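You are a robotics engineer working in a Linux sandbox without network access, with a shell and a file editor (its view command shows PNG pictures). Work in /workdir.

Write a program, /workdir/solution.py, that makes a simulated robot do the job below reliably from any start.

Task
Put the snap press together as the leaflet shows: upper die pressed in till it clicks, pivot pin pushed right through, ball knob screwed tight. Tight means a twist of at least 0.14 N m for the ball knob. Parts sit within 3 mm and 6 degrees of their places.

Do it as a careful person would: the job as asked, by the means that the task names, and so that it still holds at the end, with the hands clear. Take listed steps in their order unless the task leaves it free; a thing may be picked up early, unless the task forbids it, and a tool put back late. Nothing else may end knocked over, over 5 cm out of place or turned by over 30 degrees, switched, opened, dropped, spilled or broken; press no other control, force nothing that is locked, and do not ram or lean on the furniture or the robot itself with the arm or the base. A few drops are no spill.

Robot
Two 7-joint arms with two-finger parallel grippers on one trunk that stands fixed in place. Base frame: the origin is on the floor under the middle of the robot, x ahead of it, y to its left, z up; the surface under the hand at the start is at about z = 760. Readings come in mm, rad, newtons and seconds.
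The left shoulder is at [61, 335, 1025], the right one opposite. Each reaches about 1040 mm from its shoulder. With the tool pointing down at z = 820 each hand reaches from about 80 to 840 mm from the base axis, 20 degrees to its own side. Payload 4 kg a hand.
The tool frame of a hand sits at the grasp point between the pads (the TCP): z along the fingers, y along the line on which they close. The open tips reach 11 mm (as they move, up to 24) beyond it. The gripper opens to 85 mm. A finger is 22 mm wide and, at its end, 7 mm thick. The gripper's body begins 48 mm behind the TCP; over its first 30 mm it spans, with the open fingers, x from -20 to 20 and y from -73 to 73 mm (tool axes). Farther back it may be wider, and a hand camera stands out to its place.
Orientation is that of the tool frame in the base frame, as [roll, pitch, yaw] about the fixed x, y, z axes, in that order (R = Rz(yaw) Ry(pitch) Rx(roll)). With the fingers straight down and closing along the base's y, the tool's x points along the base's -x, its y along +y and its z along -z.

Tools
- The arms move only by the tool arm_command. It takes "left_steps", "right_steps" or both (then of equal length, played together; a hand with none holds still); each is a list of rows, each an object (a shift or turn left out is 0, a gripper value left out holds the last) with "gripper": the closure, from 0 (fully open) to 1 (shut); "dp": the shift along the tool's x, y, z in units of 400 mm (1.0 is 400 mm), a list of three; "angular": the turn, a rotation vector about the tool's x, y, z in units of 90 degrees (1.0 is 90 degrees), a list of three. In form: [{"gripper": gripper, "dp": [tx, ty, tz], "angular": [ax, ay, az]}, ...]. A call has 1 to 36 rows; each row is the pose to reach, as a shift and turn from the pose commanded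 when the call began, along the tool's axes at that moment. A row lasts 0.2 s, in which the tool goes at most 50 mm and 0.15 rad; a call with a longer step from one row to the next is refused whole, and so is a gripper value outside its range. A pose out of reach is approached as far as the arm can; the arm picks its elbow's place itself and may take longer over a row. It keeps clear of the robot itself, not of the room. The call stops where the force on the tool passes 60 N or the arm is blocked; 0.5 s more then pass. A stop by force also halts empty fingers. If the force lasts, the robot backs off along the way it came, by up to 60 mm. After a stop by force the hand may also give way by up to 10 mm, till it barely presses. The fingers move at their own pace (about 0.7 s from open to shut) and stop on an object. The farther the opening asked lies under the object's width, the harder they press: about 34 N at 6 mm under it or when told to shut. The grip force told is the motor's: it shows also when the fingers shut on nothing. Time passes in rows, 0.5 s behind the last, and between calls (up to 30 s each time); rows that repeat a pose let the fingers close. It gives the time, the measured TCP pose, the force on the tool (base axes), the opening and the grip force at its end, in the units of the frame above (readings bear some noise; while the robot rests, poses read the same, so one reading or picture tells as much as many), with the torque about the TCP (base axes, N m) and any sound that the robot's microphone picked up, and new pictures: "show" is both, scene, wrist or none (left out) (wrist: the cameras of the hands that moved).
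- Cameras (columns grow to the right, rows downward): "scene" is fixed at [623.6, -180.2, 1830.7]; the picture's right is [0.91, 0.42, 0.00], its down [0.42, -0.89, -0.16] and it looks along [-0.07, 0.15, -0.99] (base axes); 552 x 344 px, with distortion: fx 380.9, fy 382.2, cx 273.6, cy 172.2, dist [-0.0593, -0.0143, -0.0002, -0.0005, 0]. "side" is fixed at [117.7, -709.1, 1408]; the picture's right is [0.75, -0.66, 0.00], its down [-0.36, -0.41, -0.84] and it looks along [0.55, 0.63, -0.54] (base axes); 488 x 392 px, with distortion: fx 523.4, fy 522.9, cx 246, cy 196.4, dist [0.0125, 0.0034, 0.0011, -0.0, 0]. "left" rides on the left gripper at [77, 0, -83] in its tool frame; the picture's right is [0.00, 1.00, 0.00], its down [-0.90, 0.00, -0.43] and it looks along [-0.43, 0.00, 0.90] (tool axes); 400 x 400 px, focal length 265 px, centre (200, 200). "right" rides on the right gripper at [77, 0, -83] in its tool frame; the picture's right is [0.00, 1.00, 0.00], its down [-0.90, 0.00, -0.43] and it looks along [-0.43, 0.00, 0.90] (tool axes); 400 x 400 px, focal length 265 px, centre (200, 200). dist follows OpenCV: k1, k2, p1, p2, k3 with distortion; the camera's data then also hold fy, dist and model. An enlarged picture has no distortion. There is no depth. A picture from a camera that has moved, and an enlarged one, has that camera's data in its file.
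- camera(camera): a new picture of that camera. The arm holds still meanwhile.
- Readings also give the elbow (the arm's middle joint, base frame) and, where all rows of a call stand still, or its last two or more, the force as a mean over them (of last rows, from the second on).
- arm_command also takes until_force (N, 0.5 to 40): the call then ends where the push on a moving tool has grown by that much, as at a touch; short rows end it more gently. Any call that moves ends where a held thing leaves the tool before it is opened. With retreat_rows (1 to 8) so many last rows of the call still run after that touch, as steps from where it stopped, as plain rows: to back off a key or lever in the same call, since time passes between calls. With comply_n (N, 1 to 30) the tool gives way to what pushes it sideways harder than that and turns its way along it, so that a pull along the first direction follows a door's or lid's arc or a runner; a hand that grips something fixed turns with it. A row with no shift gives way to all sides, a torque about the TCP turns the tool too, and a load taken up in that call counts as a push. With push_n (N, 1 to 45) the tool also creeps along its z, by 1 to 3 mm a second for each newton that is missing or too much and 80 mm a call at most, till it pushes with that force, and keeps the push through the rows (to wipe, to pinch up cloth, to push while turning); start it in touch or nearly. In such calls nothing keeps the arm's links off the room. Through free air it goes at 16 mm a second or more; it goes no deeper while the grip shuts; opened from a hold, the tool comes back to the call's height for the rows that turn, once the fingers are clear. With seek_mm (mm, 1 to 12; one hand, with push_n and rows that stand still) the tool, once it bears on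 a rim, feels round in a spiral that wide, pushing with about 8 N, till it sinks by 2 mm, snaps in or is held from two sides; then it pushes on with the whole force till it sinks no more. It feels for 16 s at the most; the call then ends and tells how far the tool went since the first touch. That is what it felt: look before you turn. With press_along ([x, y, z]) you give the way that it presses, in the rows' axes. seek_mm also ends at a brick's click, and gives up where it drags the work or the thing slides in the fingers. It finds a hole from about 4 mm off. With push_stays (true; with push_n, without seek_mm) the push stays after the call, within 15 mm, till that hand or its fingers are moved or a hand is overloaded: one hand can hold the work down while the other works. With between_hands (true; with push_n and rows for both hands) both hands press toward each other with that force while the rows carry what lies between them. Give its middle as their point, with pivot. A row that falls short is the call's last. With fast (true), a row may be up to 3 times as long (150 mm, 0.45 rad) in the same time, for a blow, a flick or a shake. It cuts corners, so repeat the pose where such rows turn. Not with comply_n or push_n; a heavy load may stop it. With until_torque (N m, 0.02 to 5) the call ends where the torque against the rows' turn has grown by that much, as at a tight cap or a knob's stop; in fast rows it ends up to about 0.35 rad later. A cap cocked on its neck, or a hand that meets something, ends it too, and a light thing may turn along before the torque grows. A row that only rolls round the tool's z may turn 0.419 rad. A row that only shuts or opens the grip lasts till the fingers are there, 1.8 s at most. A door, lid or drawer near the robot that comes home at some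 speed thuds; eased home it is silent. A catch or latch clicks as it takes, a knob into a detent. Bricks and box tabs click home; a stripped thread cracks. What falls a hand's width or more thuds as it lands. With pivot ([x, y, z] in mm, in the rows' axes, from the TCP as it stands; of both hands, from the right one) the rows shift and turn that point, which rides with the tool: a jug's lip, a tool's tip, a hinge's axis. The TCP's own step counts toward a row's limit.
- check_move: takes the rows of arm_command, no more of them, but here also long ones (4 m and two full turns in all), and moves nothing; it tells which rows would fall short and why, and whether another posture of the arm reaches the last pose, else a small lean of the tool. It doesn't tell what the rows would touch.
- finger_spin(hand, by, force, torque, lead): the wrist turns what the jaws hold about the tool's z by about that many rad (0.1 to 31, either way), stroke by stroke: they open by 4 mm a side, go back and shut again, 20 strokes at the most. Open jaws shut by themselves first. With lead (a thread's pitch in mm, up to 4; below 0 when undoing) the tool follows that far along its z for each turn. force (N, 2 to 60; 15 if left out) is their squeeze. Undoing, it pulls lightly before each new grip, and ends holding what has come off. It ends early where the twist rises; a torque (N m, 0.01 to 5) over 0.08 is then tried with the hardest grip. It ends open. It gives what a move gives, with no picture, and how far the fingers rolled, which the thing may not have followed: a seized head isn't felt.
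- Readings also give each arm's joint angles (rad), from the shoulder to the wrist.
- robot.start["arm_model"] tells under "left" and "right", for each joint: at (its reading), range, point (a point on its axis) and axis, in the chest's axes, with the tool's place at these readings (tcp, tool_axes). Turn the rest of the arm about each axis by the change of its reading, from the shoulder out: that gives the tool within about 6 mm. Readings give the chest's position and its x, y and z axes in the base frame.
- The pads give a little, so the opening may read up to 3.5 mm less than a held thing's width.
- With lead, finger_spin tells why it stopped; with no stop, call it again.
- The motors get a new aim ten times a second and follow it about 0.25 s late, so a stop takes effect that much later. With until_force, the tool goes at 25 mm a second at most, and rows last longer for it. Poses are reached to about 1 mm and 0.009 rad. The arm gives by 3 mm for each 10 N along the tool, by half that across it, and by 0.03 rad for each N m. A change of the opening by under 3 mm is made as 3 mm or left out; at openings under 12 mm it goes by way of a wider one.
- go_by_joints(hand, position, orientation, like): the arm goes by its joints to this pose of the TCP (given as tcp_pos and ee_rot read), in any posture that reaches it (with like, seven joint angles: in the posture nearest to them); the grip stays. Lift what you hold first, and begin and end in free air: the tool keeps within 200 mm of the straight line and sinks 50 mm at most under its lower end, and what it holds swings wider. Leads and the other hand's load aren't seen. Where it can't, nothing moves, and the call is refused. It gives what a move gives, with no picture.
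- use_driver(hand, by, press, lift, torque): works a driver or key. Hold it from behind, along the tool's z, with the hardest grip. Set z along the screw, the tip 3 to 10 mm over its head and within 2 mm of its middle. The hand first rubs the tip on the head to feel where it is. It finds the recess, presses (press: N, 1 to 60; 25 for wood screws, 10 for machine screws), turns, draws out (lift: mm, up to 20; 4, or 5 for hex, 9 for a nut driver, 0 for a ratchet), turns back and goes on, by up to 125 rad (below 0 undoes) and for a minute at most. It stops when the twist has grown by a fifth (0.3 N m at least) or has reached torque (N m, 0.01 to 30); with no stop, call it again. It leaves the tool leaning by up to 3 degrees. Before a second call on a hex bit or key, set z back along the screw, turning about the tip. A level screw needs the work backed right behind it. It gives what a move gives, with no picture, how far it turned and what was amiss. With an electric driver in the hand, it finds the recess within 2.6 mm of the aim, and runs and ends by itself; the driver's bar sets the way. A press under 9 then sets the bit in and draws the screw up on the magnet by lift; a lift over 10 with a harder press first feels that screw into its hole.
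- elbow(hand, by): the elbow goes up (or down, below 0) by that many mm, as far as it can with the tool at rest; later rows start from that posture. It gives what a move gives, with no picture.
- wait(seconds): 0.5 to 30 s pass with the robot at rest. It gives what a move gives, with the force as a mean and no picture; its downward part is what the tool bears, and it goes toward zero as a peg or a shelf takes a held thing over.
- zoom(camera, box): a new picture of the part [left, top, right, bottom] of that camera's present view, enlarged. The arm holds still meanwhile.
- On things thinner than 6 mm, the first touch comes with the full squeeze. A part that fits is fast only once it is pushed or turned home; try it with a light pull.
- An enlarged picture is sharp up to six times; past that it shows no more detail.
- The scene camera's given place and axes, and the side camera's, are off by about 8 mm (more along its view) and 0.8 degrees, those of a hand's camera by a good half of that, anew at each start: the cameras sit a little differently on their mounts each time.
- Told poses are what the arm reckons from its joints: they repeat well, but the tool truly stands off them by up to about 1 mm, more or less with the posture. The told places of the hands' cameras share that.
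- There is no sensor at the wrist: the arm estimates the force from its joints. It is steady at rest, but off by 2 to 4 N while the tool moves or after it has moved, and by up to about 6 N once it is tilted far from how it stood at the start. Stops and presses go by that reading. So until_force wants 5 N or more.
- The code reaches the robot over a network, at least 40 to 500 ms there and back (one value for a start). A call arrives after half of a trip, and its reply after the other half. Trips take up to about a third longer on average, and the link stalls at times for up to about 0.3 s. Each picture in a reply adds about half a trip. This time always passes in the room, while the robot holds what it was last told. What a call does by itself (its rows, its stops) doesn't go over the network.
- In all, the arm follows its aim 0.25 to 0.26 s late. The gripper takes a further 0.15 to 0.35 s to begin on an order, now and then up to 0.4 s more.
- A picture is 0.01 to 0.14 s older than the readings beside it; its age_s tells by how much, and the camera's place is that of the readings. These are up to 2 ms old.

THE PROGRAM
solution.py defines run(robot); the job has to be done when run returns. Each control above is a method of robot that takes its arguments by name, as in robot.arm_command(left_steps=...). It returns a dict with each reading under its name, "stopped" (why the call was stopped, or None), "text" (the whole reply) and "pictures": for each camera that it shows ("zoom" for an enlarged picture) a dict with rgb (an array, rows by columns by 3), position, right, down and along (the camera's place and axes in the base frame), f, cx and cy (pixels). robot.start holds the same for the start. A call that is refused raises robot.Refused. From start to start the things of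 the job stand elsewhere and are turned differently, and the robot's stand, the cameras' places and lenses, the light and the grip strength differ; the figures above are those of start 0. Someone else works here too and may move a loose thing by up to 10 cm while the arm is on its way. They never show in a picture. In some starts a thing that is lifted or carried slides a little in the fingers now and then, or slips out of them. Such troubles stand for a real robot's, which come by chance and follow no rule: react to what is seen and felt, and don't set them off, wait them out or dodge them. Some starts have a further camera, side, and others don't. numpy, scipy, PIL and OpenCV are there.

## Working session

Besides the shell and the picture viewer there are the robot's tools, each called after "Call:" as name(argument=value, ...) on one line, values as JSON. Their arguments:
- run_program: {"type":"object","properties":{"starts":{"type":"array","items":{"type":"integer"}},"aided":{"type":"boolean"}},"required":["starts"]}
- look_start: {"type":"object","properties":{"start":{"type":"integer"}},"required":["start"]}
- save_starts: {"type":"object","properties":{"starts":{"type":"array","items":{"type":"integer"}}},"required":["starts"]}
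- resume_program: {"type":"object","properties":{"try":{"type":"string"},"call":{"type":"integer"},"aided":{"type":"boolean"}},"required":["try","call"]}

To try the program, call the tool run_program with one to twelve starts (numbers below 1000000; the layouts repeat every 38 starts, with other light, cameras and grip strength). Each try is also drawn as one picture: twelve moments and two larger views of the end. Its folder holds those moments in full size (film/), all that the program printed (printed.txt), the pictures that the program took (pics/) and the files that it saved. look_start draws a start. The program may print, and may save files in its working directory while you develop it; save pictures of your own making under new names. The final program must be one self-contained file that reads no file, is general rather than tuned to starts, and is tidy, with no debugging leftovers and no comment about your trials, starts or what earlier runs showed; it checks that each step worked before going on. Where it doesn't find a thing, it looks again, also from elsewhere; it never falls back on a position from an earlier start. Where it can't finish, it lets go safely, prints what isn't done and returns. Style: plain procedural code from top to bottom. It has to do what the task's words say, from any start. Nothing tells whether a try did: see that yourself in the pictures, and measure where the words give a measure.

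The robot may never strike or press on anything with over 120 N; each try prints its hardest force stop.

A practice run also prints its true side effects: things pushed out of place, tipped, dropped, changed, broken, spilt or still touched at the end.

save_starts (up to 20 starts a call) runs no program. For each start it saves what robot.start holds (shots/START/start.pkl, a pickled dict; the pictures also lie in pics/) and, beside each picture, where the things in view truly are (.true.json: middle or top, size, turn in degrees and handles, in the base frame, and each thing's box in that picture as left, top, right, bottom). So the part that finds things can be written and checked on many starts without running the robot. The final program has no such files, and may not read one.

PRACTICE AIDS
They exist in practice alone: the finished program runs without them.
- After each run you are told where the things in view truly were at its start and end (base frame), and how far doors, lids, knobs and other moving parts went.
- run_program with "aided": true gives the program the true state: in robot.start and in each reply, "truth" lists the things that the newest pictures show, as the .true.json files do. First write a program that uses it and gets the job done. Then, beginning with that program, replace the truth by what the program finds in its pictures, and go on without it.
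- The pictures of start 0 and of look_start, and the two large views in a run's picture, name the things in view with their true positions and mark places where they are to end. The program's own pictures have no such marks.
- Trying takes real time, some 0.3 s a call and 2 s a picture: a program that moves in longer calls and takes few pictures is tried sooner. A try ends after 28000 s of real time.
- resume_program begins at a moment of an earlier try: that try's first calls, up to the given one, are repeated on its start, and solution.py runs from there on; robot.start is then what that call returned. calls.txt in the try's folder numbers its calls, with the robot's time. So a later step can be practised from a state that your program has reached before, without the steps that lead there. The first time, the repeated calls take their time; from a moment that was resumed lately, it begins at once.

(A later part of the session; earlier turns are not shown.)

```bash
cd /workdir/dev; wc -l p*.py dbg.py; cat b.sh; cat p5_job.py
```

```text
   213 p1_shapes.py
   419 p2_arm.py
   135 p3a_take.py
   441 p3b_see.py
   237 p3c_find.py
   218 p4_plan.py
   461 p5_job.py
   115 dbg.py
  2239 total
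#!/bin/bash
# b.sh            : development build;  b.sh RUN CALL : build that resumes from runs/RUN/state_CALL.pkl;  b.sh final
cd /workdir/dev; F="p1_shapes.py p2_arm.py p3a_take.py p3b_see.py p3c_find.py p4_plan.py p5_job.py"
if [ "$1" = final ]; then cat $F > ../solution.py; exit; fi
cat $F dbg.py > ../solution.py
if [ -n "$1" ]; then echo "STATE = '$(base64 -w0 ../runs/$1/state_$2.pkl)'; CALL = $2" >> ../solution.py; fi
if [ -n "$3" ]; then cat $3 >> ../solution.py; fi
python3 -m pyflakes ../solution.py 2>/dev/null; python3 -c "exec(open('../solution.py').read())"


# ---------------------------------------------------------------- handling the parts

PITCH = 1.25               # of the knob's thread
TIGHT = 0.2                # N m; the knob needs 0.14, and the reading is rough


def go(hand, pose, angles):
    if not travel(hand, pose, angles):
        raise Setback(f"the {hand} arm found no way")


def close_on(hand, name, width):
    """Shut the jaws; they must come to rest at the part's width."""
    if abs(set_jaws(hand, 0) - width) > 3.5:
        set_jaws(hand, width + SPARE)
        settle(hand, tool(hand) @ BACK)
        raise Setback(f"the fingers missed the {name}")


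def reach_in(hand, name, goal):
    """Bring the open fingers along their own line round the part."""
    settle(hand, goal @ shift(z=-32), 0.5)
    if ease(hand, goal, 4, 10) > 2.5:
        settle(hand, tool(hand) @ BACK)
        raise Setback(f"the fingers met something on their way to the {name}")
    settle(hand, goal, 0.5)


def let_go(hand):
    _, _, width = held.pop(hand)
    set_jaws(hand, width + SPARE)
    settle(hand, tool(hand) @ BACK)


def press(hand, way, newtons, move=LEVEL, **options):
    return follow(hand, [move] * 8, push_n=newtons, press_along=list(np.array(way, float) @ tool(hand)[:3, :3]), **options)


def hold_down(hand, spots, newtons, others):
    """Press straight down on one of the spots with shut fingertips, and stay so; gives whether the hand could get there."""
    cost, path, angles = plan_touch(hand, spots, others, heavy=newtons > 20)
    if np.isinf(cost):
        return False
    set_jaws(hand, 0)
    go(hand, path[0], angles)
    settle(hand, path[1], 0.5)
    unloaded = force(hand)
    while press(hand, (0, 0, -1), newtons, push_stays=True)["stopped"] and newtons > 20:
        settle(hand, path[1], 1)
        newtons -= 6
    sideways = (force(hand) - unloaded) * (1, 1, 0)
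    press(hand, (0, 0, -1), newtons, shift(*sideways / 3 @ tool(hand)[:3, :3]), push_stays=True)
    return True


def put_down(hand, onward=None):
    """Lay the held part on a free spot of the table."""
    park(OTHER[hand])
    cost, path, angles = plan_rest(hand, onward)
    if np.isinf(cost):
        raise Setback(f"there is no place to lay the {held[hand][0]} down")
    go(hand, path[0], angles)
    ease(hand, raised(path[1], -1), 4)
    name, carried, _ = held[hand]
    things[name] = tool(hand) @ carried
    let_go(hand)


def steady_rest(hand):
    """A lever that lies askew between its rest's posts may be wedged there: hold the rest down with this hand."""
    if "rest" not in things:
        return False
    lever = inv(things["rest"]) @ things["lever"]
    if not (5 < lowest("lever", lever) < 12 and 2.5 < abs(heading(lever)) < 177.5):
        return False
    others = robot_balls(hand)
    others = np.r_[others, part_balls("lever", things["lever"])]
    spots = [things["rest"] @ shift(*spot) for spot in grid((-64, -36, 0, 36, 64), (-26, 26), 11)]
    return hold_down(hand, spots, 10, np.r_[others, others + (0, 0, LIFTS["lever"], 0)])


def fetch(name, onward, relay):
    """Pick the part up in a grip that leads on into the press."""
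    for _, hand, grip, path, angles in plan_fetch(name, things[name], onward, relay)[:4]:
        park(OTHER[hand])
        set_jaws(hand, grip["width"] + SPARE)
        if travel(hand, path[0], angles):
            break
    else:
        raise Setback(f"no hand can take the {name} where it is")
    pose = last_look(hand, name)
    path = pose @ inv(things[name]) @ path
    reach_in(hand, name, path[2])
    steadied = name == "lever" and steady_rest(OTHER[hand])
    close_on(hand, name, grip["width"])
    del things[name]
    held[hand] = name, inv(path[2]) @ pose, grip["width"]
    glide(hand, path[3], 4)
    if steadied:
        settle(OTHER[hand], raised(tool(OTHER[hand]), LIFTS[name]) @ BACK)
        park(OTHER[hand])
    glide(hand, path[-1], 8)


def hand_over(hand, give, give_angles, grip, take, take_angles):
    """Pass the held part to the other hand."""
    other, name = OTHER[hand], held[hand][0]
    go(hand, give, give_angles)
    set_jaws(other, grip["width"] + SPARE)
    go(other, tool(hand) @ held[hand][1] @ take @ BACK, take_angles)
    views = [shoot(camera, corners(name, tool(hand) @ held[hand][1]), 15) for camera in (hand, other)]
    if not measure_held(hand, views):
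        raise Setback(f"the {name} doesn't show in the hand as it should")
    pose = as_told(views[1], tool(hand) @ held[hand][1])
    reach_in(other, name, pose @ take)
    close_on(other, name, grip["width"])
    held[other] = name, inv(take), grip["width"]
    let_go(hand)


def bring(name):
    """Get the part to just before its seat, by way of the other hand or the table if need be; gives the hand that has it."""
    onward = onward_costs(name)
    relay = min(costs.min() for costs in onward.values()) + RELAY
    for _ in range(6):
        if not held:
            fetch(name, onward, relay)
        hand = next(iter(held))
        park(OTHER[hand])
        cost, path, angles = plan_seat(hand, name, present_grip(hand))
        if meeting := plan_meeting(hand, onward, min(cost, relay)):
            hand_over(hand, *meeting)
        elif cost < relay:
            go(hand, path[0], angles)
            settle(hand, path[2])
            return hand
        else:
            put_down(hand, onward)
            locate(name)
            relay += 3 * RELAY
    raise Setback(f"the hands can't bring the {name} to the press")


def line_up(hand, name):
    """Measure the held part against the press with both hands' cameras; gives whether that worked."""
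    points = np.r_[corners(name, tool(hand) @ held[hand][1]), corners(name, before_seat(name, WAYS[name][2]))]
    fork = placed(things["frame"], grid((60, 115), (-20, 20), (190, 255)))
    views = []
    for target in (points, fork if name == "lever" else points):
        views += filter(None, [look(target, 22, views, **CLOSE_UP, hands=[OTHER[hand]])])
    park(OTHER[hand])
    return measure_held(hand, [shoot(hand, points, 22)] + views)


def aim(hand, distance, offset=LEVEL):
    """The tool's pose that has the held part so far before its seat, and off by an offset in the seat's axes."""
    name, carried, _ = held[hand]
    seat = before_seat(name, distance)
    angle = heading(inv(seat) @ tool(hand) @ carried)
    if name in ("ram", "lever"):
        angle = 360 / len(TURNS[name]) * round(angle * len(TURNS[name]) / 360)
    return seat @ offset @ turn("z", angle) @ inv(carried)


def standing_out(hand):
    """How far before its seat the held part is."""
    name, carried, _ = held[hand]
    return (inv(before_seat(name, 0)) @ tool(hand) @ carried)[2, 3] * (-1 if name == "upper die" else 1)


def come_near(hand, name, offset=LEVEL):
    """Bring the held part to just before the rim of its seat; gives whether nothing was in the way."""
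    _, wait, clear, _, _ = WAYS[name]
    settle(hand, aim(hand, wait, offset), 0.4)
    return ease(hand, aim(hand, clear, offset), 3) < 2


def feel_in(hand, name, offset=LEVEL):
    """Ease the held part into its seat, trying in a spiral if it meets the rim; gives whether it got there."""
    _, _, clear, inside, end = WAYS[name]
    for k in range(7 if come_near(hand, name, offset) else 0):
        around = offset @ shift(*turn("z", 137.5 * k)[:3, 0] * k ** 0.5 * 0.65)
        settle(hand, aim(hand, clear, around), 0.25)
        if ease(hand, aim(hand, inside, around), 1) < 1.8:
            return ease(hand, aim(hand, end - 0.7, around), 2) < 2.5
    return False


def seat_ram(hand, name):
    """Set the ram's end on its close-fitting hole, let the hand feel its way in, and see that the ram went along."""
    _, _, clear, inside, end = WAYS[name]
    for angle in (0, 1.5, -1.5) if come_near(hand, name) else ():
        settle(hand, aim(hand, clear, turn("z", angle)), 0.4)
        if ease(hand, aim(hand, inside, turn("z", angle)), 1) > 1.5:
            press(hand, (0, 0, -1), 8, seek_mm=3)
        if standing_out(hand) < inside + 1.5:
            ease(hand, raised(tool(hand), end - standing_out(hand)), 1)
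            measure_held(hand, [shoot(hand, corners(name, before_seat(name, end)), 22)])
            return standing_out(hand) < inside + 2
    return False


def seat_lever(hand, name):
    """Lower the lever into the fork clear of the back stop, then slide it back against that."""
    if not feel_in(hand, name, shift(x=-3.5)):
        return False
    settle(hand, aim(hand, 0.4, shift(x=-3.5)), 0.4)
    glide(hand, aim(hand, 0.4, shift(x=2)), 0.7, until_force=6)
    return True


def frame_tipped(hand):
    """Whether this hand's camera shows the frame leaning away from the pin."""
    name, carried, _ = held[hand]
    view = shoot(hand, corners(name, before_seat(name, 0)), 35)
    angles = np.arange(-0.6, 7, 0.3)
    leaning = [things["frame"] @ shift(y=47) @ turn("x", -angle) @ shift(y=-47) for angle in angles]
    shares = np.array([support("frame", {"frame": pose, name: tool(hand) @ carried}, view)[0] for pose in leaning])
    return shares[angles > 1.3].max() > shares[angles < 1.3].max() + 0.05


def push_pin(hand, name):
    """Push the pin into the fork in stages, as the frame may give way if it misses a hole; gives whether it is through all three."""
    if not come_near(hand, name):
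        return False
    settle(hand, aim(hand, WAYS[name][2]), 0.25)
    for distance in (WAYS[name][3], 22, 9):
        if ease(hand, aim(hand, distance), 1.5) > 2 or frame_tipped(hand):
            return False
    ease(hand, aim(hand, -0.5), 1.5)
    return not frame_tipped(hand)


def snap_in(hand, name):
    """Hold the ram down with the other hand, and press the upper die up into it till it clicks."""
    other = OTHER[hand]
    if not hold_down(other, [things["frame"] @ shift(z=FORK_FLOOR + 3)], 40, robot_balls(other)):
        return False
    link["heard"] = ""
    if feel_in(hand, name):
        for newtons in (12, 17, 22, 26, 30, 35):
            if "snap" in link["heard"] or tool(hand)[2, 3] > aim(hand, -2.5)[2, 3] or press(hand, UP, newtons)["stopped"]:
                break
        press(hand, UP, 2)
    settle(other, raised(tool(other), 45))
    return "snap" in link["heard"] and "pop" not in link["heard"]


def off_place(name, pose):
    """How far, in mm, the ends of a part's axis are from their places; the lever may swing sideways in its fork."""
    ends = corners(name, LEVEL) * ((1, 0, 0) if name == "lever" else UP)
    errors = placed(inv(before_seat(name, 0)) @ pose, ends) - ends
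    return norm(errors * ((1, 0, 0.3) if name == "lever" else 1), axis=1).max()


def check(name, hand=None):
    """Measure where a part sits in the press, beginning with this hand's camera; gives how far along its axis it stands out."""
    expected = scene()[name]
    views = [shoot(hand, corners(name, expected), 25)] if hand else []
    for count in (2, 4):
        for _ in range(count - len(views)):
            views += filter(None, [look(corners(name, expected), 25, views, **CLOSE_UP)])
        pose = measure(name, expected, expected, FORKED if name == "lever" else SEATED, views) if views else None
        if pose is not None and off_place(name, pose) < LIMITS[name]:
            fitted[name] = inv(things["frame"]) @ pose
            return (inv(before_seat(name, 0)) @ pose)[2, 3]
    del fitted[name]
    things[name] = expected if pose is None else pose
    raise Setback(f"the {name} isn't in its place")


def set_in(hand, name):
    """Line the held part up with its seat, set it in and let go."""
    step = {"ram": seat_ram, "upper die": snap_in, "lever": seat_lever, "pin": push_pin}.get(name, feel_in)
    for _ in range(3):
        if line_up(hand, name) and step(hand, name):
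            return let_go(hand)
        settle(hand, aim(hand, WAYS[name][1]))
    raise Setback(f"the {name} didn't go in")


def put_in(name):
    """Find a part, bring it to the press, set it in and see that it sits."""
    for hand in [hand for hand in held if held[hand][0] != name]:
        put_down(hand)
    if not held:
        locate(name)
        if off_place(name, things[name]) < LIMITS[name]:
            fitted[name] = inv(things["frame"]) @ things.pop(name)
            check(name)
            return
    hand = bring(name)
    try:
        set_in(hand, name)
    except Setback:
        if hand in held:
            ease(hand, aim(hand, WAYS[name][1]), 3)
            raise
        things.pop(name, None)
        for side in HANDS:
            back_off(side)
    fitted[name] = inv(things["frame"]) @ before_seat(name, WAYS[name][4] * (name == "knob"))
    if check(name, hand) > 1.5 and name == "pin":
        push_pin_home()


def push_pin_home():
    """See that the pin is right through; push on its head with a fingertip if it isn't."""
    for allowed in (1.2, 1.6, 2, 2.4):
        if (out := check("pin")) < allowed:
            return
        spot = before_seat("pin", out + 3) @ shift(z=12)
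        cost, path, angles, hand = easiest((*plan_touch(hand, [spot], robot_balls(hand, arms[OTHER[hand]]["parked"])), hand) for hand in HANDS)
        if np.isfinite(cost):
            park(OTHER[hand])
            set_jaws(hand, 0)
            go(hand, path[0], angles)
            settle(hand, path[1], 0.5)
            ease(hand, shift(*things["frame"][:3, 1] * (out + 4.5)) @ path[1], 1)
            settle(hand, path[0])
            fitted["pin"] = SEATS["pin"]
    raise Setback("the pin isn't right through")


def stroke(hand, start, grip, degrees, squeeze):
    """Swing the open jaws back to start, shut them on the knob, turn it and open them; gives the twist that it bore at the end."""
    def arc(first, last):
        return [row(inv(tool(hand)) @ start @ inv(grip["pose"]) @ turn("z", -angle) @ shift(z=-angle / 150) @ grip["pose"])
                for angle in np.linspace(first, last, 2 + int(abs(last - first) / 7.6))[1:]]

    back = arc(heading(start @ inv(tool(hand))), 0)
    reply = call("arm_command", **{hand + "_steps": back + [{**back[-1], **jaws(grip["width"] - squeeze)}] * 2 + arc(0, degrees)})
    loaded, width = torque(hand), opening(hand)
    set_jaws(hand, grip["width"] + SPARE)
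    if reply["stopped"] or abs(width - grip["width"]) > 3.5:
        raise Setback("the fingers lost the knob")
    borne, along = loaded - torque(hand), tool(hand)[:3, 2]
    return min(borne[2], borne @ along / along[2])


def centre_knob():
    """Bring the lever to the middle of its fork by the knob; gives the hand, its pose with open jaws round the knob, and the grip."""
    cost, path, angles, hand, grip = easiest((*plan_strokes(hand, grip), hand, grip)
                                             for hand in HANDS for grip in GRIPS["knob"] if grip["cost"] < 1)
    if np.isinf(cost):
        raise Setback("no hand can turn the knob")
    park(OTHER[hand])
    set_jaws(hand, grip["width"] + SPARE)
    go(hand, path[0], angles)
    start = shift(*last_look(hand, "knob")[:2, 3] - before_seat("knob", 3)[:2, 3]) @ path[1]
    reach_in(hand, "knob", start)
    close_on(hand, "knob", grip["width"])
    start = shift(*-things["frame"][:3, 1] * fitted["knob"][1, 3]) @ start
    settle(hand, start, 0.4)
    set_jaws(hand, grip["width"] + SPARE)
    fitted["lever"], fitted["knob"][:2, 3] = SEATS["lever"], SEATS["knob"][:2, 3]
    return hand, start, grip


def screw_knob(squeeze):
    """Screw the knob down, in long strokes while it stands high, till the fingers slip on it; gives whether it is tight."""
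    quarters = int((fitted["knob"][2, 3] - SEATS["knob"][2, 3] - 1.2) / PITCH * 4)
    hand, start, grip = centre_knob()
    firm = 0
    for count in range(max(quarters, 0) + 45):
        fitted["knob"][2, 3] = SEATS["knob"][2, 3] + max(quarters - count, 0) * PITCH / 4
        degrees = 20 if firm else 90 if count < quarters else 35
        firm = (firm + 1) * (stroke(hand, start, grip, degrees, squeeze) > TIGHT)
        if firm == 3:
            break
    settle(hand, tool(hand) @ BACK)
    return check("knob", hand) < 2.5 and firm == 3


def tighten():
    """Screw the knob tight, with a harder squeeze if the fingers slip too soon."""
    push_pin_home()
    if not any(screw_knob(squeeze) for squeeze in (4.5, 6, 9)):
        raise Setback("the knob isn't tight")


def straighten():
    """See that the tightening has neither left the lever askew in its fork nor worked the pin out."""
    for allowed in (1.6, 2.2, 2.8, 3.4):
        if abs(fitted["knob"][1, 3]) < allowed:
            return push_pin_home()
        hand, start, _ = centre_knob()
        settle(hand, start @ BACK)
        check("knob", hand)
    raise Setback("the lever stands askew")


def back_off(hand):
    """Draw the hand away if it stands close to anything."""
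    balls, poses = tool_balls(hand), np.array([tool(hand), tool(hand) @ BACK, raised(tool(hand), 55)])
    here, behind, _ = room_gap(placed(poses, balls[:, :3]), balls[:, 3], scene())
    if here < 12:
        ease(hand, poses[1 if behind > here else 2], 5, 12)


def frame_stands():
    """Measure the frame anew from two sides; gives whether it is about where it was."""
    views, pose = [], things["frame"]
    for _ in range(2):
        views += filter(None, [look(corners("frame", pose)[::5], 30, views, (300, 380), (35, 50, 65))])
        if not views:
            return False
        pose = refined("frame", pose, views, scene(fitted), STANDING / 2)
    if borne_out("frame", {**scene(), "frame": pose}, views)[0] < 0.55:
        return False
    things["frame"] = pose
    return True


def recover(step):
    """After a setback, get the hands clear and see whether the frame and its newest part still stand as they did."""
    for hand in HANDS:
        back_off(hand)
    if not frame_stands():
        find_frame(clear_overview())
        frame_stands()
    in_the_way = step in things and norm(things[step][:2, 3] - before_seat(step, 0)[:2, 3]) < 30
    if fitted and not in_the_way:
        check(list(fitted)[-1])


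def steps_left(done):
    """What is still to do; what was done to the knob counts only while it is in its place."""
    if "knob" not in fitted:
        done -= {"tightening", "straightening"}
    return [step for step in ("bearings", *SEATS, "tightening", "straightening") if step not in done and step not in fitted]


def run(robot):
    wake(robot)
    done, setbacks, shaken = set(), [], False
    while (left := steps_left(done)) and setbacks.count(step := left[0]) < 9:
        link["doubt"] = 0.3 * setbacks.count(step)
        try:
            if shaken:
                shaken = False
                recover(step)
            elif step in SEATS:
                put_in(step)
            else:
                {"bearings": get_bearings, "tightening": tighten, "straightening": straighten}[step]()
                done.add(step)
        except (Setback, robot.Refused) as trouble:
            print(f"{step}: {trouble}")
            setbacks.append(step)
            shaken = step != "bearings"
    for hand in HANDS:
        try:
            if hand in held:
                put_down(hand)
            park(hand)
        except (Setback, robot.Refused) as trouble:
            print(trouble)
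    print(f"Not done: {', '.join(left)}." if left else "The press is put together.")
```

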